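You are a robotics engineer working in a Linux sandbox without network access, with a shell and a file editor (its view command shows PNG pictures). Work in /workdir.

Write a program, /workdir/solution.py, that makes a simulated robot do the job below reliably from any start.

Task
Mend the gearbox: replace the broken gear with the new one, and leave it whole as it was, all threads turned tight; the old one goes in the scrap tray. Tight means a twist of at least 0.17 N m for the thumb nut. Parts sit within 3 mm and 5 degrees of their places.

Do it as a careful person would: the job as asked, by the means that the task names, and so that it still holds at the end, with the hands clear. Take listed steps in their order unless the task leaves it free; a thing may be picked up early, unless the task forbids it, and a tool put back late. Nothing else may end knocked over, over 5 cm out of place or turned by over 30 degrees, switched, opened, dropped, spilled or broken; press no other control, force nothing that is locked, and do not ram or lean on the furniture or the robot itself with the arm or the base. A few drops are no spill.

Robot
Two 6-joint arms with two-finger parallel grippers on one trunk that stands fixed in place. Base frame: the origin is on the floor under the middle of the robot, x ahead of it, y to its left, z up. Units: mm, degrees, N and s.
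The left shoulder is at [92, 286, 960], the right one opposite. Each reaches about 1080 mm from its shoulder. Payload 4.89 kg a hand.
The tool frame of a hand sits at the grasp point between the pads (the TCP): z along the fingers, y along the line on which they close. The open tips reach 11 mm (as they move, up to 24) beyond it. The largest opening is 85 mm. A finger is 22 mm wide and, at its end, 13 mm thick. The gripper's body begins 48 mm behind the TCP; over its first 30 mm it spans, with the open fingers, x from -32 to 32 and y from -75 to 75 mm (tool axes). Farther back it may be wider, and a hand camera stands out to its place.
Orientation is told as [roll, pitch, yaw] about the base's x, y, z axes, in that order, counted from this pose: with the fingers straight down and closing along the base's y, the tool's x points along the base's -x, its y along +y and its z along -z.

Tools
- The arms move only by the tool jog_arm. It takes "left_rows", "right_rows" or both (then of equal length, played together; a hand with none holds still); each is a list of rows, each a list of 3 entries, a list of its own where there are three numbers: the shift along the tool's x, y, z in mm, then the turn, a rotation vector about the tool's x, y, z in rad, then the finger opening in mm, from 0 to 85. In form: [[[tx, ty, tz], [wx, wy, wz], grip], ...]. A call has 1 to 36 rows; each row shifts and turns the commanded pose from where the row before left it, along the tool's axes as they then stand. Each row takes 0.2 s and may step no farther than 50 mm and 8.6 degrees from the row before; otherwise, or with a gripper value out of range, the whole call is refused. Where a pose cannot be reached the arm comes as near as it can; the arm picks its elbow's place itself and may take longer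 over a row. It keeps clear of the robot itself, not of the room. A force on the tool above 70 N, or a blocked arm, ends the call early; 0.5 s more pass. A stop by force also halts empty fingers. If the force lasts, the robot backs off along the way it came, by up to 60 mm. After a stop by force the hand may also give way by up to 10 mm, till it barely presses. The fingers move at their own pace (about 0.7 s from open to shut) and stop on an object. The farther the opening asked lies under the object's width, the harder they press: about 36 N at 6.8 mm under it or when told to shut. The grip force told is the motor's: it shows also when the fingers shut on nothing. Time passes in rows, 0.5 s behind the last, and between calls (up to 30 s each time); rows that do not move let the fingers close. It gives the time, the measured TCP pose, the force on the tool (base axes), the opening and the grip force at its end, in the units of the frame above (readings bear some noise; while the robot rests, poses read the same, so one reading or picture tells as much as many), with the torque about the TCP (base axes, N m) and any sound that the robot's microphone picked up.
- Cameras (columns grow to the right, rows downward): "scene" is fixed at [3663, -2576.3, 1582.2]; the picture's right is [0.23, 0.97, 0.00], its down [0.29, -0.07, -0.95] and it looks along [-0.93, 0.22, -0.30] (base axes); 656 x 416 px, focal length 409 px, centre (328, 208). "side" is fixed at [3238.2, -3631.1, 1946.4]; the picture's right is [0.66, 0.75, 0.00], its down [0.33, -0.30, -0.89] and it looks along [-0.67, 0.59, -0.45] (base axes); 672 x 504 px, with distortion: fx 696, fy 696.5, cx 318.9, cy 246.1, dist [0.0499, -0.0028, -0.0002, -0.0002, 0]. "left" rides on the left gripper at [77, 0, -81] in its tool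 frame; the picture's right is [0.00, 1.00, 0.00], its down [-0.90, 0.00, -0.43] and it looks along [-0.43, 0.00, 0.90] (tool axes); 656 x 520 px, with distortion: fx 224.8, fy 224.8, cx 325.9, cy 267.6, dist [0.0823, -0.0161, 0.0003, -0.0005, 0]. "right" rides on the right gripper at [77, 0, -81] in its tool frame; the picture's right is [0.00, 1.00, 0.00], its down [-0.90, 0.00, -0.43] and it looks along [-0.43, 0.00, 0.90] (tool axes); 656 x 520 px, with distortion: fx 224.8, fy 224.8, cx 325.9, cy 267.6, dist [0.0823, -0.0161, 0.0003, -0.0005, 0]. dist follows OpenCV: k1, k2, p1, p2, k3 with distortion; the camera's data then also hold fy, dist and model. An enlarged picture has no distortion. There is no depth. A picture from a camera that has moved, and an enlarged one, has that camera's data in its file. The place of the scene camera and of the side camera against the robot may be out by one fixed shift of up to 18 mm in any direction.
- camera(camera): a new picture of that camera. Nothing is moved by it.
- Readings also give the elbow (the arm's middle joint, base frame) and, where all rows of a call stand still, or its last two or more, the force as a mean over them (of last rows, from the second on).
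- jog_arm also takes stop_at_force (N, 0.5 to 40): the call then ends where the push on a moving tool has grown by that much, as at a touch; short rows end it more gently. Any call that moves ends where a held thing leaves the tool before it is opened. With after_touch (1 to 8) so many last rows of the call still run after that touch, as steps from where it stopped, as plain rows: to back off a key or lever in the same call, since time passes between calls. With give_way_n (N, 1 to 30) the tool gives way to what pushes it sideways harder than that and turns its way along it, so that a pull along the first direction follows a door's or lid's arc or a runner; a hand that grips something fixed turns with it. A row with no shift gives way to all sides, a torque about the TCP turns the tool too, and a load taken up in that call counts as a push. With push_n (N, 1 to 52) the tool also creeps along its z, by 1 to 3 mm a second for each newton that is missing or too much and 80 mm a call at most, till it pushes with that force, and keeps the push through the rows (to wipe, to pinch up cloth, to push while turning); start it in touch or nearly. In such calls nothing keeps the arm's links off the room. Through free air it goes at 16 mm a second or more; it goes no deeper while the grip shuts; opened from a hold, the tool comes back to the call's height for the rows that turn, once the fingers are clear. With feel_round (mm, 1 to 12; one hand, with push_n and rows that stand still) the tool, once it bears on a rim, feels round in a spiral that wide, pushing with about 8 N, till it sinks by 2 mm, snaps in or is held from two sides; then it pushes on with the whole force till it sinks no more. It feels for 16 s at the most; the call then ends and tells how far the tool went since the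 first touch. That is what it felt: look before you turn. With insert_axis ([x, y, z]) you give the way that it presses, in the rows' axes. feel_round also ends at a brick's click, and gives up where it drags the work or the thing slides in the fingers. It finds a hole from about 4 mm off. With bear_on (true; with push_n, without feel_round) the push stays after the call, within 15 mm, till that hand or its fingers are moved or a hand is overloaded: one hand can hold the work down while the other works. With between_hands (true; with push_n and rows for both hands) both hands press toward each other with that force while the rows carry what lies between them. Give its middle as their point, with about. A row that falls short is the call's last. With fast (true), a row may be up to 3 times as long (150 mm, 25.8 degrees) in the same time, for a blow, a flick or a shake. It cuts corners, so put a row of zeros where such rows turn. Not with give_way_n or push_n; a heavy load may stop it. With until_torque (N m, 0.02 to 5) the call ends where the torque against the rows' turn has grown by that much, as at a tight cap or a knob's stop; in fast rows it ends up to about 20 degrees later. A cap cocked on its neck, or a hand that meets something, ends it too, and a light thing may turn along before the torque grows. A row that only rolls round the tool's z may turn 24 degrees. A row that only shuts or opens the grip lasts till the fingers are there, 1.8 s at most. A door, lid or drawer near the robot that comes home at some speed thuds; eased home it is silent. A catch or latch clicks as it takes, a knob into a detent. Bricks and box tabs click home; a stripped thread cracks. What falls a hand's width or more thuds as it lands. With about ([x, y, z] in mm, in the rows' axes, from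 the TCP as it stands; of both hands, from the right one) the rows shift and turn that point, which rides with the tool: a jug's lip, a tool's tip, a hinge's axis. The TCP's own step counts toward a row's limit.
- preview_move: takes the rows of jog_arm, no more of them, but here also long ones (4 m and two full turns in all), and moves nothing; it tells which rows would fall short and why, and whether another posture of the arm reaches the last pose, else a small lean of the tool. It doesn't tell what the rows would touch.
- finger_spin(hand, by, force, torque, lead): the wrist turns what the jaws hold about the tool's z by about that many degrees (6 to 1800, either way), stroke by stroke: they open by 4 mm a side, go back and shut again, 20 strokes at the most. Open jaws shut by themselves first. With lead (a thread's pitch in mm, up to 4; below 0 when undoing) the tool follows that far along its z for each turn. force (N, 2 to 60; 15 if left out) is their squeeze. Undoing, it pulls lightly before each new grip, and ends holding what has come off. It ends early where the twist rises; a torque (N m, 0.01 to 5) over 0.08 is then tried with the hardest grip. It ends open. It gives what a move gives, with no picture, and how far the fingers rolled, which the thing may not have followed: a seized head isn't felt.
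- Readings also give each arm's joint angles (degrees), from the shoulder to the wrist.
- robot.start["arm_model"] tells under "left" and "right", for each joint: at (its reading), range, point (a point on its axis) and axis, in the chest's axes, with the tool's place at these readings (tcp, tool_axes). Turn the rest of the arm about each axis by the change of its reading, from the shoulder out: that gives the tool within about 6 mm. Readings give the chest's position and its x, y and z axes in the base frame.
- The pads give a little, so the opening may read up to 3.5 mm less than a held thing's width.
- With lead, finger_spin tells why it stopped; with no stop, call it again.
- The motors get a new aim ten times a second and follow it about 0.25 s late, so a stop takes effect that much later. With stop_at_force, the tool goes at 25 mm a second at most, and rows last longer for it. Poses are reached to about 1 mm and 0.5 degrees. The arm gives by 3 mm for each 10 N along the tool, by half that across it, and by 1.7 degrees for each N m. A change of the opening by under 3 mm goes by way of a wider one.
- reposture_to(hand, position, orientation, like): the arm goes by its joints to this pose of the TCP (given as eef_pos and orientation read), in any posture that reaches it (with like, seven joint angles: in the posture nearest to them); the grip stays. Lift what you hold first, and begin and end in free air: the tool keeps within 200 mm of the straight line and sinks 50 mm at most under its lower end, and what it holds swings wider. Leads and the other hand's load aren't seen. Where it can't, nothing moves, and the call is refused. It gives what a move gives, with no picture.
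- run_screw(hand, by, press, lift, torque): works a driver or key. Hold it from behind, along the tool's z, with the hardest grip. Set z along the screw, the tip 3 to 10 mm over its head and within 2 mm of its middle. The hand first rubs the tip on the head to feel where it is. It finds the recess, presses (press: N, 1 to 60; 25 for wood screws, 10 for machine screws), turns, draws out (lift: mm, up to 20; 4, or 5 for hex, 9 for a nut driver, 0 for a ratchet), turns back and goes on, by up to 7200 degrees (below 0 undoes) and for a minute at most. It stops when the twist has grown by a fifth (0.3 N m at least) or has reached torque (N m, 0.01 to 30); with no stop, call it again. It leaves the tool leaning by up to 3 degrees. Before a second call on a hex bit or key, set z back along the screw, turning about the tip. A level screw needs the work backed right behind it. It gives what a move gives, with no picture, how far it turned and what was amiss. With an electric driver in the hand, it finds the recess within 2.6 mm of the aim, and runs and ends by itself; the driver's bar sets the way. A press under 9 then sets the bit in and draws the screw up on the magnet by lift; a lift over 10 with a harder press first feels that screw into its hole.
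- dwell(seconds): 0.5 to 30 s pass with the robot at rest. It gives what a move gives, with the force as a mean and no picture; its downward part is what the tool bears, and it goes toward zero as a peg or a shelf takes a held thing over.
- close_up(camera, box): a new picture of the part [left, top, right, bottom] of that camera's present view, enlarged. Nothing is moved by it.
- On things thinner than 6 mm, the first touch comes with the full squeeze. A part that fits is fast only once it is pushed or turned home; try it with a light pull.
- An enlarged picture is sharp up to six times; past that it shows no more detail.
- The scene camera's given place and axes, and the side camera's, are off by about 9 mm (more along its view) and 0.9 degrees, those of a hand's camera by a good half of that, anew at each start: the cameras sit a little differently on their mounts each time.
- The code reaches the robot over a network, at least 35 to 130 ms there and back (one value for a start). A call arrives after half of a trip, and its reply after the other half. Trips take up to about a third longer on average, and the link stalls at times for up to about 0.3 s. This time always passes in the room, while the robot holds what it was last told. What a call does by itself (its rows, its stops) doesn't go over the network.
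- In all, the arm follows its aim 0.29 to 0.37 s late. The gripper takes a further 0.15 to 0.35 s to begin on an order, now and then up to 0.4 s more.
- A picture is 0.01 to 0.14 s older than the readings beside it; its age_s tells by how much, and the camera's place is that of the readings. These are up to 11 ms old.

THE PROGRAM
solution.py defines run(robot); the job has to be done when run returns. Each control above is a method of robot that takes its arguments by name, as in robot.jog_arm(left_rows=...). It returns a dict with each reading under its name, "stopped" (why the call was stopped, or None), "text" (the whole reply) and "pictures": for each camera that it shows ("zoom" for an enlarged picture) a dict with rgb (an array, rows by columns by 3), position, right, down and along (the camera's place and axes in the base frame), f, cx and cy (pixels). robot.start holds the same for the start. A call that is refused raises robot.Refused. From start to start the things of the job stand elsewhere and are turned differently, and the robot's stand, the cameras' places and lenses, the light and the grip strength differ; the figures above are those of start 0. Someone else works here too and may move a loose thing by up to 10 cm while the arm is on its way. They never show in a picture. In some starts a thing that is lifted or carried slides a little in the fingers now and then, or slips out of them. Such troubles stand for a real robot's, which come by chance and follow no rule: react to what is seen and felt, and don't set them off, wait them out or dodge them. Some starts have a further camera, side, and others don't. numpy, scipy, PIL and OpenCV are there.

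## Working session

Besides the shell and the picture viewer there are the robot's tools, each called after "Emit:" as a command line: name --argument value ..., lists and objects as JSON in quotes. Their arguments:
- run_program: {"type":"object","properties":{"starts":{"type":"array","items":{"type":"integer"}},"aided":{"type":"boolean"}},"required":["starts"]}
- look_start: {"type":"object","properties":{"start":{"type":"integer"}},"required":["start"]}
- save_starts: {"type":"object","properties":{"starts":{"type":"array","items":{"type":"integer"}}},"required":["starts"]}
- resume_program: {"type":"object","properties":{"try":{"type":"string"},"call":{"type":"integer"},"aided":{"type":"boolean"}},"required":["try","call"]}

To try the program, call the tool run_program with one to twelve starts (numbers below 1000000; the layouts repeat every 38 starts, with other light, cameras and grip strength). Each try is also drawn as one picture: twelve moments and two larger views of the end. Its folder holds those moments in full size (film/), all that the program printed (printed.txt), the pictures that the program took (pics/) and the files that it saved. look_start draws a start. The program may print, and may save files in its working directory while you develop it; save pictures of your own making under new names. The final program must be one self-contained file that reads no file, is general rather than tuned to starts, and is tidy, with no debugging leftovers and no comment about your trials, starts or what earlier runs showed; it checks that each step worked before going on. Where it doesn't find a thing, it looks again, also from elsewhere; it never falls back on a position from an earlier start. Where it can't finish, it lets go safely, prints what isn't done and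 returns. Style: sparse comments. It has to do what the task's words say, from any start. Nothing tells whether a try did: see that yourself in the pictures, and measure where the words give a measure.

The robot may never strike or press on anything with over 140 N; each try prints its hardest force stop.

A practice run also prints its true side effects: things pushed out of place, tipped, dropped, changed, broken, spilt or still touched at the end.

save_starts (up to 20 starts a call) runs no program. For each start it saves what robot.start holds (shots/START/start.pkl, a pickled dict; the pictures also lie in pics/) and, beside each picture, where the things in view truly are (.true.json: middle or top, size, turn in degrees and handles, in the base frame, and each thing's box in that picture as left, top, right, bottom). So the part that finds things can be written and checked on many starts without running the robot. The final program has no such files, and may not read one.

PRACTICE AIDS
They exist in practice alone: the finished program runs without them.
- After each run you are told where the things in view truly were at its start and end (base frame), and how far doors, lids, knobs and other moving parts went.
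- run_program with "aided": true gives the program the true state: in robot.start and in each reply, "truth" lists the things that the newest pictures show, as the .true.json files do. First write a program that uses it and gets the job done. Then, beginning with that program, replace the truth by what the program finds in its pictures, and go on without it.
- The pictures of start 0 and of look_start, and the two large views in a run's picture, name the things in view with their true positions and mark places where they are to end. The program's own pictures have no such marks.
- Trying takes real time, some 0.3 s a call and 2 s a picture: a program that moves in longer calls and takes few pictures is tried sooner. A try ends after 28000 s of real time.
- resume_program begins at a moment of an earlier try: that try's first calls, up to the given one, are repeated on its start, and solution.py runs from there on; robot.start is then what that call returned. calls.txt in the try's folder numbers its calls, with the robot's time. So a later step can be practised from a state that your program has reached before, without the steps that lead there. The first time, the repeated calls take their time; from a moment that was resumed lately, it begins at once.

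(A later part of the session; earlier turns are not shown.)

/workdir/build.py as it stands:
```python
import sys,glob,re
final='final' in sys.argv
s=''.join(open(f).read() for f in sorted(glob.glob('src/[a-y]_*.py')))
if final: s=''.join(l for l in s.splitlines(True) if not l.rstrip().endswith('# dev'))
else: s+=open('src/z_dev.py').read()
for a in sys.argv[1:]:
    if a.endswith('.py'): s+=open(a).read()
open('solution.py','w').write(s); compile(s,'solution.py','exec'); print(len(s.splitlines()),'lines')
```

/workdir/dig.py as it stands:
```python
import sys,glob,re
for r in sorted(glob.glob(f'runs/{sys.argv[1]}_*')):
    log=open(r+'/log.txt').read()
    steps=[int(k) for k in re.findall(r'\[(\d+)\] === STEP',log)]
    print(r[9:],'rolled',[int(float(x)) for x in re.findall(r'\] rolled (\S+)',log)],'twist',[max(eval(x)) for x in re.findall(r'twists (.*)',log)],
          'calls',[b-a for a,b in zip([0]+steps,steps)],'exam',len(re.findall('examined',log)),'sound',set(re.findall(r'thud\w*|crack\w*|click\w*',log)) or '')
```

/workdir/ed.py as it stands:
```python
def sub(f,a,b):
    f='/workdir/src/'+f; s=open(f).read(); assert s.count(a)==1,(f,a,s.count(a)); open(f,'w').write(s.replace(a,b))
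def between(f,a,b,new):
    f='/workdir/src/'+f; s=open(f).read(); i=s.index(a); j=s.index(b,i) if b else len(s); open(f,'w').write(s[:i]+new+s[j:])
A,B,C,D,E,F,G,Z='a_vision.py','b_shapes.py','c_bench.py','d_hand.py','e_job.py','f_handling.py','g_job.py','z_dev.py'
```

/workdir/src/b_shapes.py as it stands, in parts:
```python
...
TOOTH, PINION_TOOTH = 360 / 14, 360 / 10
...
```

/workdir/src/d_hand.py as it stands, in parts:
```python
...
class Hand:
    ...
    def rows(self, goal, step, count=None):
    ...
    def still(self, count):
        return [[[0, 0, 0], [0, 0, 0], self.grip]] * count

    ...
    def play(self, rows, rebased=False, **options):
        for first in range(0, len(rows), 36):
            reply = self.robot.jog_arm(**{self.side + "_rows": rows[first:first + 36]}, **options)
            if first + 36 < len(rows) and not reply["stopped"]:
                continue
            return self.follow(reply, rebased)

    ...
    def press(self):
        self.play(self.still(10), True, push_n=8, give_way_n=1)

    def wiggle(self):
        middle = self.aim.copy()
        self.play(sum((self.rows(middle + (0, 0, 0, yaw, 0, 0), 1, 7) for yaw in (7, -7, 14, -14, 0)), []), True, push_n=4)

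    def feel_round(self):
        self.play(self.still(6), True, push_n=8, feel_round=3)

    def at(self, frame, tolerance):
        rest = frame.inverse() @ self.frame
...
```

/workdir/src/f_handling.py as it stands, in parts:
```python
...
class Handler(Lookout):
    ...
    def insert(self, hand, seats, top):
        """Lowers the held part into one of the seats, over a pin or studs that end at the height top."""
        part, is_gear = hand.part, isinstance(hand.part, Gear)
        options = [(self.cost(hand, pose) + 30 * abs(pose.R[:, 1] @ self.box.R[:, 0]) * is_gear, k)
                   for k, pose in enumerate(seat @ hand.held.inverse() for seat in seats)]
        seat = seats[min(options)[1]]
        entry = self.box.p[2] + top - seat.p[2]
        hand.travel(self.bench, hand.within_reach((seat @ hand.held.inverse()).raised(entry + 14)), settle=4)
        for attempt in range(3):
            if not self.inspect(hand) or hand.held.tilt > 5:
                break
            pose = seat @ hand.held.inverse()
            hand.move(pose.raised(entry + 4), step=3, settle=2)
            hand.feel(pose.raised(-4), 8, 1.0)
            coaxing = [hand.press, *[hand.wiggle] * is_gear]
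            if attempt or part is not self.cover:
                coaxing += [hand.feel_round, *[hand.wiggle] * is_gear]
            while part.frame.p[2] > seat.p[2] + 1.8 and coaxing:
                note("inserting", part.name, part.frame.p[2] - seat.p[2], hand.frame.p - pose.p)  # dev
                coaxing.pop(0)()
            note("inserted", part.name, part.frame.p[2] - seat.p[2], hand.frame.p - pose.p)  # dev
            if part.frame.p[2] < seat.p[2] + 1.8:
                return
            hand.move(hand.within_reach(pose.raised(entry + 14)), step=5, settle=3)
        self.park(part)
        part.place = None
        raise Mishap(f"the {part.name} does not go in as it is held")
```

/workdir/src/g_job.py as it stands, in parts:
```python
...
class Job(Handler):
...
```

```bash
cd /workdir && cat src/e_job.py
```

```text
# ---- Looking for things

OVERVIEW = 430


class Lookout:
    """Knows the bench and where the parts are, and looks for them with the hands' cameras."""

    def __init__(self, robot):
        self.robot = robot
        self.hands = [Hand(robot, "left"), Hand(robot, "right")]
        self.box = self.bench = None

    def move_both(self, *frames):
        goals = [hand.stance(frame) for hand, frame in zip(self.hands, frames)]
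        count = max(len(copy.copy(hand).rows(goal, 45)) for hand, goal in zip(self.hands, goals))
        reply = self.robot.jog_arm(**{hand.side + "_rows": hand.rows(goal, 45, count) + hand.still(2)
                                      for hand, goal in zip(self.hands, goals)})
        for hand in self.hands:
            hand.follow(reply)

    def use(self, hand):
        for other in self.hands:
            if other is not hand and np.linalg.norm(other.frame.p - other.home.p) > 10:
                other.travel(self.bench, other.home)
        return hand

    def nearest(self, point):
        return min(self.hands, key=lambda hand: apart(hand.shoulder, point))

    def lying(self, but=None):
        return [part for part in self.parts if part.place not in (None, "hand") and part is not but]

    def refresh(self, but=None):
        self.bench.furnish(self.lying(but))

    def measure_box(self, box, views):
        """Takes close looks at the gearbox with both hands; gives its pose if enough of them agree."""
        close_ups = []
        for hand in sorted(self.hands, key=lambda h: -apart(h.shoulder, box.p)):
            poses = [hand.viewpoint(box(KNOB) + shift * unit(np.cross(UP, box.p - hand.shoulder)), *view)
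                     for shift, *view in ((0, 220, 0, 35), (0, 200, 70), (70, 280, 0), (-70, 210, 0), (0, 200, -70))]
            self.move_both(*(poses[0].raised(60) if h is hand else h.home for h in self.hands))
            for k, pose in enumerate(poses):
                hand.move(pose, settle=5)
                close_ups.append(hand.close_up(box(BOX_CORNERS)))
                if k in (1, 2, 4):
                    views.append(hand.look())
            hand.draw_back(60)
        box, agreeing = calibrate(close_ups, box)
        note("box", box.p, box.yaw, len(agreeing), [h.lens.error for h in self.hands])  # dev
        return box if all(sum(view.lens is hand.lens for view in agreeing) >= 2 for hand in self.hands) else None

    def survey(self):
        views = []
        for x, y, z, yaw, lean in ((600, 230, 1120, 0, 20), (600, 300, 1150, -25, 25), (520, 170, 1150, 20, 30), (680, 200, 1150, 0, 15)):
            self.move_both(*(frame_of([x, y * hand.sign, z, yaw * hand.sign, -lean, 0]) for hand in self.hands))
            for hand in self.hands:
                views.append(hand.look())
                if len(views) <= 2:
                    views[-1].balance()
            rough = find_gearbox(views)
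            self.box = rough and self.measure_box(rough, views)
            if self.box:
                break
        else:
            raise Lost("the gearbox is not in sight")
        self.bench = Bench(self.box, views)
        dump_map(self, views)  # dev
        self.nuts = [Nut(self.box @ Frame([x, 0, NUT_SEAT])) for x in (-STUD, STUD)]
        self.cover = Cover(self.box.raised(COVER_SEAT))
        self.old, self.new = BrokenGear(self.box.raised(GEAR_SEAT)), Gear(self.box.raised(GEAR_SEAT), None)
        self.tray = Tray(self.box, None)
        self.parts = [*self.nuts, self.cover, self.old, self.new, self.tray]
        for part in (self.tray, self.new):
            self.pick_out(part, views)
            self.bench.forget(part)

    def pick_out(self, part, views):
        """Looks closely at the places where the pictures show something like the part, the most often seen first."""
        spots = np.array([spot for view in views for spot in self.sightings(view, part)]).reshape(-1, 3)
        for _ in range(5):
            group = max(apart(spots[:, None], spots) < 20, key=sum, default=[])
            if sum(group) < 2:
                break
            part.frame, spots = Frame(np.median(spots[group], 0)), spots[~group]
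            note(part.name, part.frame.p, sum(group), len(spots))  # dev
            hand = self.use(self.nearest(part.frame.p))
            hand.travel(self.bench, hand.viewpoint(part.frame.p, OVERVIEW), settle=4)
            if self.locate(hand, part, part.frame.p):
                return
        self.find(part)

    def sightings(self, view, part):
        """Places on the bench where a patch of the part's colour and size lies, the nearest to its last place first."""
        gearbox = [self.box(solid) for solid in (STAND, np.vstack(WORKS), *[BASE] * isinstance(part, Gear))]
        known = [p.frame.p for p in self.lying(part) if p.place != "box" and p is not self.tray and part is not self.tray]
        spots = []
        for pixel, area in sum((blobs(view, part.colours[0], gearbox, shade) for shade in (0.9, 0.55, 1.15)), []):
            spot = view.at_height(pixel, self.bench.z + part.middle) - part.middle * UP
            if (part.area[0] < area * view.pixel_area(spot) < part.area[1] and self.bench.top[self.bench.cells(spot)]
                    and not view.veil(spot[None])[0] and all(apart(spot, other) > 12 for other in known + spots)
                    and apart(spot, self.nearest(spot).shoulder) < 1060):
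                spots.append(spot)
        return sorted(spots, key=lambda spot: apart(spot, part.frame.p))

    def locate(self, hand, part, guess):
        """Takes a close look at a place on the bench; notes the part's pose if it stands upright there."""
        view = hand.close_up(guess + prism(ring(part.radius + 15, 12), 0, 25))
        for spot in sorted(self.sightings(view, part), key=lambda spot: apart(spot, guess))[:2] + [guess] * (part is self.tray):
            slack = 12 if part is self.tray else 2.5
            frame, share = fit(view, part.shape, Frame(spot, part.frame.yaw), [slack, slack, 1, 0, 0, part.period / 3])
            note("locate", part.name, frame.p, frame.yaw, "blob", spot - frame.p, "was", part.frame.p - frame.p, share)  # dev
            if share > part.likeness:
                middle = view.at_height(view.project(frame(part.middle * UP)), self.bench.z + part.middle)
                part.frame, part.place = Frame(middle - part.middle * UP, frame.yaw), "bench"
                return True
        return False

    def viewpoints(self, hand, target, distance):
        """Three safe poses with a free line of sight to a point, from directions well apart."""
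        options, chosen = [], []
        for extra, yaw, aside in itertools.product((0, 80, 160), (0, 45, -45, 90, -90), (-0.9, 0, 0.9)):
            pose = hand.viewpoint(target, distance + extra, yaw, aside=aside)
            sight = (pose @ hand.mount).p - target
            blocked = (self.bench.headroom(target + np.geomspace(0.04, 1, 30)[:, None] * sight, 0) < 4).sum()
            if self.bench.headroom(hand.body(pose, fingers(85, 85))).min() > 20 and hand.spare(pose) > 0:
                options.append((0.4 * blocked + extra / 300 + abs(yaw) / 500, unit(sight), pose))
        while options and len(chosen) < 3:
            chosen.append(min(options, key=lambda o: o[0] + max((2 * o[1] @ c[1] for c in chosen), default=o[1][2])))
            options = [o for o in options if o[1] @ chosen[-1][1] < 0.97]
        return [pose for _, _, pose in chosen]

    def unclear(self, view, part):
        """The pixels in which something else could be taken for the part."""
        image = np.zeros(view.size[::-1], np.uint8)
        for solid in MOTORS if isinstance(part, Nut) else (BASE, STAND):
            paint(image, view.project(self.box(solid)), 1)
        paint(image, view.project(self.box(PLATE)), 0)
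        covered = self.cover.place == "box"
        solids = [self.box(solid) for solid in WORKS if not covered]
        solids += [p.frame(solid) for p in self.lying(part) for solid in p.solids
                   if p not in (self.tray, self.cover) and not (covered and p.place == "box" and isinstance(p, Gear))]
        for solid in solids:
            paint(image, view.project(solid + 2 * unit(solid - solid.mean(0))), 1)
        return image

    def examine(self, part, frame, half_x, half_y, height):
        """Looks into a space from three sides; notes the part's pose, whatever it is, if it lies there."""
        places = frame(np.mgrid[-half_x:half_x + 1:4.0, -half_y:half_y + 1:4.0, 5:height:4.0].reshape(3, -1).T)
        hand, views = self.use(self.nearest(frame.p)), []
        for pose in self.viewpoints(hand, frame.p + 10 * UP, 200 + max(half_x, part.radius)):
            hand.travel(self.bench, pose, 85, settle=5)
            views.append(hand.close_up(frame(prism(oblong(half_x + part.radius, half_y + part.radius), 0, height + 10))))
        keep_examined(self, part, views, places)  # dev
        found = views and fallen_poses(views, [self.unclear(view, part) for view in views], part, places)
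        if not found:
            return False

        def sunk(pose):
            return max(self.bench.z - part.bottom(pose), 0)

        pose = max(found, key=lambda f: f[1] * (1 - 0.03 * np.clip(sunk(f[0]) - 2.5, 0, 6) - f[0].tilt / 9000))[0]
        yaw = part.frame.yaw + wrap(pose.yaw - part.frame.yaw, 180)
        offset = pose.p - part.seat.p
        if (pose.tilt < 8 and apart(pose.p, part.seat.p) < 5 and -3 < offset[2] < 9
                and (part is not self.cover or abs(wrap(yaw - part.seat.yaw, 180)) < 5)):
            part.frame, part.place = part.seat.raised(max(offset[2] - 1, 0)), "box"
        elif pose.tilt < 15 and pose.p[2] < self.bench.z + 3 and not self.tray.holds(pose.p):
            part.frame, part.place = Frame([*pose.p[:2], self.bench.z], yaw), "bench"
        else:
            part.frame, part.place = pose.raised(sunk(pose)) @ Frame([0, 0, 0], round(wrap(yaw - pose.yaw))), "astray"
        note("examined", part.name, part.place, part.frame(part.middle * UP), "axis", pose.R[:, 2], pose.tilt, yaw, "sunk", sunk(pose))  # dev
        return True

    def find(self, part):
        """Looks for a part around its last place, on and beside the gearbox, and then all over the bench."""
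        part.place, last = None, np.r_[part.frame.p[:2], self.bench.z]
        self.refresh()
        grid = [np.array([x, y, self.bench.z]) for x in (550, 750, 950) for y in (-350, -120, 120, 350)]
        grid = sorted((p for p in grid if self.bench.top[self.bench.cells(p)]), key=lambda p: apart(p, last))
        beside = [(self.box @ Frame([x, y, 0]), half_x, half_y, 36) for side in (-1, 1)
                  for x, y, half_x, half_y in ((105 * side, 0, 24, 60), (0, 52 * side, 88, 24))]
        on_top = [(self.box @ Frame([x, 0, NUT_SEAT if self.cover.place == "box" else 94]), 48, 36, 44) for x in (-42, 42)]
        spaces = {k: sorted(group, key=lambda space: apart(space[0].p, last)) for k, group in ((0, on_top), (3, beside))}
        tried, cluttered = [], []
        for k, (target, yaw) in enumerate([(last, 0), (last, 70), (last, -70), *((p, 0) for p in grid)]):
            hand = self.use(self.nearest(target))
            hand.travel(self.bench, hand.viewpoint(target, OVERVIEW, yaw), 85, settle=4)
            for spot in self.sightings(hand.look(), part)[:5]:
                height = self.bench.fixed[self.bench.cells(spot)]
                note("sighting", part.name, spot, height)  # dev
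                if part is self.tray:
                    self.locate(hand, part, spot)
                elif height < 120 and all(apart(spot, other) > 15 for other in tried[-8:]):
                    tried.append(spot)
                    if height > 10 and min(apart(spot, self.box.p), apart(spot, self.tray.frame.p) + 50) > 120:
                        cluttered.append(spot)
                    else:
                        self.examine(part, Frame(spot), 28, 28, 40)
                if part.place:
                    return
            if part is not self.tray and any(self.examine(part, *space) for space in spaces.get(k, [])):
                return
        if not any(self.examine(part, Frame(spot), 36, 36, 90) for spot in sorted(cluttered, key=lambda p: apart(p, last))[:8]):
            raise Lost(f"the {part.name} is not in sight")

    def inspect(self, hand):
        """Measures how the part sits in the fingers."""
        part = hand.part
        view = hand.close_up(part.surroundings(hand.frame @ hand.held, 8), at_load=True)
        swing = 5 if part is self.cover else part.period / 3
        frame, share = fit(view, part.shape, view.hand @ hand.held, [2.5, 0.6, 2.5, 1, 4, swing], view.hand.R)
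        held = view.hand.inverse() @ frame
        note("inspect", part.name, held.p, Rotation.from_matrix(held.R @ hand.held.R.T).as_rotvec(degrees=True), "was", hand.held.p, share)  # dev
        if share > part.likeness:
            hand.held = held
        return share > part.likeness

    def in_seat(self, hand, part):
        """Draws the open hand back and looks whether a part sits in its place."""
        hand.draw_back(50, settle=4)
        for yaw in (None, 60, -60):
            if yaw:
                hand.travel(self.bench, hand.viewpoint(part.seat.p, 170, yaw), settle=4)
            view = hand.close_up(part.surroundings(part.seat, 12))
            frame, share = fit(view, part.shape, Frame(part.seat.p, part.frame.yaw), [0.4, 0.4, 3, 2, 2, min(part.period / 3, 10)])
            note("seat", part.name, frame.p - part.seat.p, frame.tilt, wrap(frame.yaw - part.seat.yaw, part.period), share)  # dev
            if share > 0.5 and -2.5 < frame.p[2] - part.seat.p[2] < 3.5 and frame.tilt < 4:
                part.frame = Frame(part.seat.p, frame.yaw)
                return True
        return False

    def mesh(self, hand):
        """The turn at which the new gear's teeth fall between those of both small gears."""
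        hand.travel(self.bench, hand.viewpoint(self.box([0, 0, PIN_TOP]), 190), settle=4)
        view = hand.close_up(self.box(lifted(oblong(62, 28), PIN_TOP - 8)))
        phases = []
        for x in (-PINION, PINION):
            gap_inward = self.box @ Frame([x, 0, GEAR_SEAT], PINION_TOOTH / 2)
            frame, share = fit(view, SMALL_GEAR, gap_inward, [0.4, 0.4, 0.5, 0, 0, PINION_TOOTH / 3])
            note("pinion", frame.p - gap_inward.p, wrap(frame.yaw - gap_inward.yaw, PINION_TOOTH), share)  # dev
            if share > 0.4:
                phases.append(np.exp(-2j * np.pi * (frame.yaw - gap_inward.yaw) / PINION_TOOTH))
        return self.box.yaw + np.angle(sum(phases)) / (2 * np.pi) * TOOTH
```

```bash
cd /workdir && cp -r src src_031 && python - <<'E'
from ed import *
sub(D,'''    def wiggle(self):
        middle = self.aim.copy()
        self.play(sum((self.rows(middle + (0, 0, 0, yaw, 0, 0), 1, 7) for yaw in (7, -7, 14, -14, 0)), []), True, push_n=4)
''','''    def wiggle(self):
        """Turns the held gear to and fro, ever wider, under a light push till it sinks."""
        height = self.frame.p[2]
        for angle in (2, -4, 6, -8, 11, -14, 17, -20, 23, -26, 13):
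            self.play(self.rows(self.aim + (0, 0, 0, angle, 0, 0), 1, 7), True, push_n=4)
            if self.frame.p[2] < height - 3:
                break
''')
E
grep -n "TOOTH" src/b_shapes.py | head; cat > misphase.py <<'E'

_mesh = Job.mesh
Job.mesh = lambda self, hand: _mesh(self, hand) + TOOTH * np.random.default_rng(int(self.box.p[0] * 100)).choice([0.2, -0.3, 0.5, -0.4, 0.35])
E
python build.py misphase.py
```

```text
9:TOOTH, PINION_TOOTH = 360 / 14, 360 / 10
92:    shape, rim, middle, period = gear_shape(14, 17.25, 23.55), ring(23.5), 5, TOOTH
1731 lines
```

Emit:
run_program --starts '[80,77,78,81,82,83]'

```text
start 80: the program ran to its end; ended at 1145 s after 226 calls; force stops 0; side effects: none; picture: runs/032_start80/film.png
truly, at the start (base frame, mm): small gear middle [840.0, -14.0, 842.0], turned -72.0 degrees; small gear middle [840.0, -87.0, 842.0], turned -72.0 degrees; new gear middle [846.0, -198.0, 747.0], turned -118.0 degrees; gear cover middle [840.0, -50.0, 860.0], turned -90.0 degrees; thumb nut middle [840.0, 18.0, 862.0], turned -90.0 degrees; thumb nut middle [840.0, -118.0, 862.0], turned -90.0 degrees; broken gear middle [840.0, -50.0, 842.0], turned -90.0 degrees; scrap top [903.0, 176.0, 744.0], turned -82.0 degrees
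truly, at the end (base frame, mm): small gear middle [840.0, -14.0, 842.0], turned -76.0 degrees; small gear middle [840.0, -87.0, 842.0], turned -76.0 degrees; new gear middle [840.0, -50.0, 842.0], turned -84.0 degrees; gear cover middle [840.0, -50.0, 860.0], turned -90.0 degrees; thumb nut middle [840.0, 18.0, 862.0], turned -152.0 degrees; thumb nut middle [840.0, -118.0, 862.0], turned -5.0 degrees; broken gear middle [901.0, 176.0, 751.0], turned -164.0 degrees; scrap top [903.0, 176.0, 744.0], turned -82.0 degrees
Mishap: the thumb nut slipped out of the fingers
The gearbox is mended.

start 77: the program ran to its end; ended at 1127 s after 206 calls; force stops 0; side effects: none; picture: runs/032_start77/film.png
truly, at the start (base frame, mm): small gear middle [840.0, -14.0, 842.0], turned -72.0 degrees; small gear middle [840.0, -87.0, 842.0], turned -72.0 degrees; new gear middle [761.0, -140.0, 747.0], turned -46.0 degrees; gear cover middle [840.0, -50.0, 860.0], turned -90.0 degrees; thumb nut middle [840.0, -118.0, 862.0], turned -90.0 degrees; broken gear middle [840.0, -50.0, 842.0], turned -90.0 degrees; scrap top [850.0, 109.0, 744.0], turned 170.0 degrees
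truly, at the end (base frame, mm): small gear middle [840.0, -87.0, 842.0], turned -96.0 degrees; new gear middle [840.0, -50.0, 842.0], turned 35.0 degrees; gear cover middle [839.0, -50.0, 860.0], turned -90.0 degrees; thumb nut middle [840.0, 18.0, 862.0], turned -91.0 degrees; thumb nut middle [840.0, -118.0, 862.0], turned -123.0 degrees; broken gear middle [849.0, 109.0, 751.0], turned 59.0 degrees; scrap top [850.0, 109.0, 744.0], turned 170.0 degrees
The gearbox is mended.

start 78: the program ran to its end; ended at 1150 s after 233 calls; force stops 0; side effects: none; picture: runs/032_start78/film.png
truly, at the start (base frame, mm): small gear middle [840.0, 36.0, 842.0], turned -72.0 degrees; small gear middle [840.0, -37.0, 842.0], turned -72.0 degrees; new gear middle [736.0, 105.0, 747.0], turned 92.0 degrees; gear cover middle [840.0, 0.0, 860.0], turned -90.0 degrees; thumb nut middle [840.0, 68.0, 862.0], turned -90.0 degrees; thumb nut middle [840.0, -68.0, 862.0], turned -90.0 degrees; broken gear middle [840.0, 0.0, 842.0], turned -90.0 degrees; scrap top [855.0, 222.0, 744.0], turned -93.0 degrees
truly, at the end (base frame, mm): small gear middle [840.0, 37.0, 842.0], turned -76.0 degrees; small gear middle [840.0, -37.0, 842.0], turned -80.0 degrees; new gear middle [840.0, 0.0, 842.0], turned 15.0 degrees; gear cover middle [840.0, 0.0, 860.0], turned -91.0 degrees; thumb nut middle [840.0, 68.0, 862.0], turned -122.0 degrees; thumb nut middle [840.0, -68.0, 862.0], turned -3.0 degrees; broken gear middle [850.0, 221.0, 751.0], turned -150.0 degrees; scrap top [854.0, 221.0, 744.0], turned -93.0 degrees
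Mishap: the thumb nut slipped out of the fingers
Mishap: the thumb nut was not taken: the fingers missed it
The gearbox is mended.

start 81: the program ran to its end; ended at 1123 s after 214 calls; force stops 0; side effects: none; picture: runs/032_start81/film.png
truly, at the start (base frame, mm): small gear middle [790.0, 36.0, 842.0], turned -72.0 degrees; small gear middle [790.0, -37.0, 842.0], turned -72.0 degrees; new gear middle [686.0, -95.0, 747.0], turned 174.0 degrees; gear cover middle [790.0, 0.0, 860.0], turned -90.0 degrees; thumb nut middle [790.0, 68.0, 862.0], turned -90.0 degrees; thumb nut middle [790.0, -68.0, 862.0], turned -90.0 degrees; broken gear middle [790.0, 0.0, 842.0], turned -90.0 degrees; scrap top [938.0, 224.0, 744.0], turned -91.0 degrees
truly, at the end (base frame, mm): small gear middle [790.0, 36.0, 842.0], turned -62.0 degrees; small gear middle [790.0, -37.0, 842.0], turned -61.0 degrees; new gear middle [790.0, -1.0, 842.0], turned -127.0 degrees; gear cover middle [790.0, -1.0, 860.0], turned -91.0 degrees; thumb nut middle [790.0, 68.0, 862.0], turned -128.0 degrees; thumb nut middle [790.0, -68.0, 862.0], turned -63.0 degrees; broken gear middle [941.0, 224.0, 751.0], turned -150.0 degrees; scrap top [938.0, 224.0, 744.0], turned -91.0 degrees
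The gearbox is mended.

start 82: the program ran to its end; ended at 1188 s after 233 calls; force stops 0; side effects: none; picture: runs/032_start82/film.png
truly, at the start (base frame, mm): small gear middle [840.0, -114.0, 842.0], turned -72.0 degrees; small gear middle [840.0, -187.0, 842.0], turned -72.0 degrees; new gear middle [727.0, -127.0, 747.0], turned -101.0 degrees; gear cover middle [840.0, -150.0, 860.0], turned -90.0 degrees; thumb nut middle [840.0, -82.0, 862.0], turned -90.0 degrees; thumb nut middle [840.0, -218.0, 862.0], turned -90.0 degrees; broken gear middle [840.0, -150.0, 842.0], turned -90.0 degrees; scrap top [877.0, 141.0, 744.0], turned -102.0 degrees
truly, at the end (base frame, mm): small gear middle [840.0, -114.0, 842.0], turned -77.0 degrees; small gear middle [840.0, -187.0, 842.0], turned -74.0 degrees; new gear middle [840.0, -150.0, 842.0], turned -8.0 degrees; gear cover middle [840.0, -150.0, 860.0], turned -90.0 degrees; thumb nut middle [840.0, -82.0, 862.0], turned -150.0 degrees; thumb nut middle [840.0, -218.0, 862.0], turned -124.0 degrees; broken gear middle [879.0, 137.0, 751.0], turned -179.0 degrees; scrap top [877.0, 141.0, 744.0], turned -102.0 degrees
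Mishap: the thumb nut was not taken: the fingers missed it
The gearbox is mended.

start 83: the program ran to its end; ended at 1078 s after 191 calls; force stops 0; side effects: none; picture: runs/032_start83/film.png
truly, at the start (base frame, mm): small gear middle [790.0, 36.0, 842.0], turned -72.0 degrees; small gear middle [790.0, -37.0, 842.0], turned -72.0 degrees; new gear middle [752.0, -170.0, 747.0], turned -177.0 degrees; gear cover middle [790.0, 0.0, 860.0], turned -90.0 degrees; thumb nut middle [790.0, 68.0, 862.0], turned -90.0 degrees; thumb nut middle [790.0, -68.0, 862.0], turned -90.0 degrees; broken gear middle [790.0, 0.0, 842.0], turned -90.0 degrees; scrap top [747.0, 183.0, 744.0], turned -91.0 degrees; scrap tray middle [747.0, 183.0, 754.0], turned -91.0 degrees
truly, at the end (base frame, mm): small gear middle [790.0, 37.0, 842.0], turned -75.0 degrees; small gear middle [790.0, -37.0, 842.0], turned -75.0 degrees; new gear middle [790.0, 0.0, 842.0], turned -162.0 degrees; gear cover middle [790.0, 0.0, 860.0], turned -90.0 degrees; thumb nut middle [790.0, 68.0, 862.0], turned -123.0 degrees; thumb nut middle [790.0, -68.0, 862.0], turned 125.0 degrees; broken gear middle [749.0, 183.0, 751.0], turned 180.0 degrees; scrap top [747.0, 183.0, 744.0], turned -91.0 degrees
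The gearbox is mended.
```

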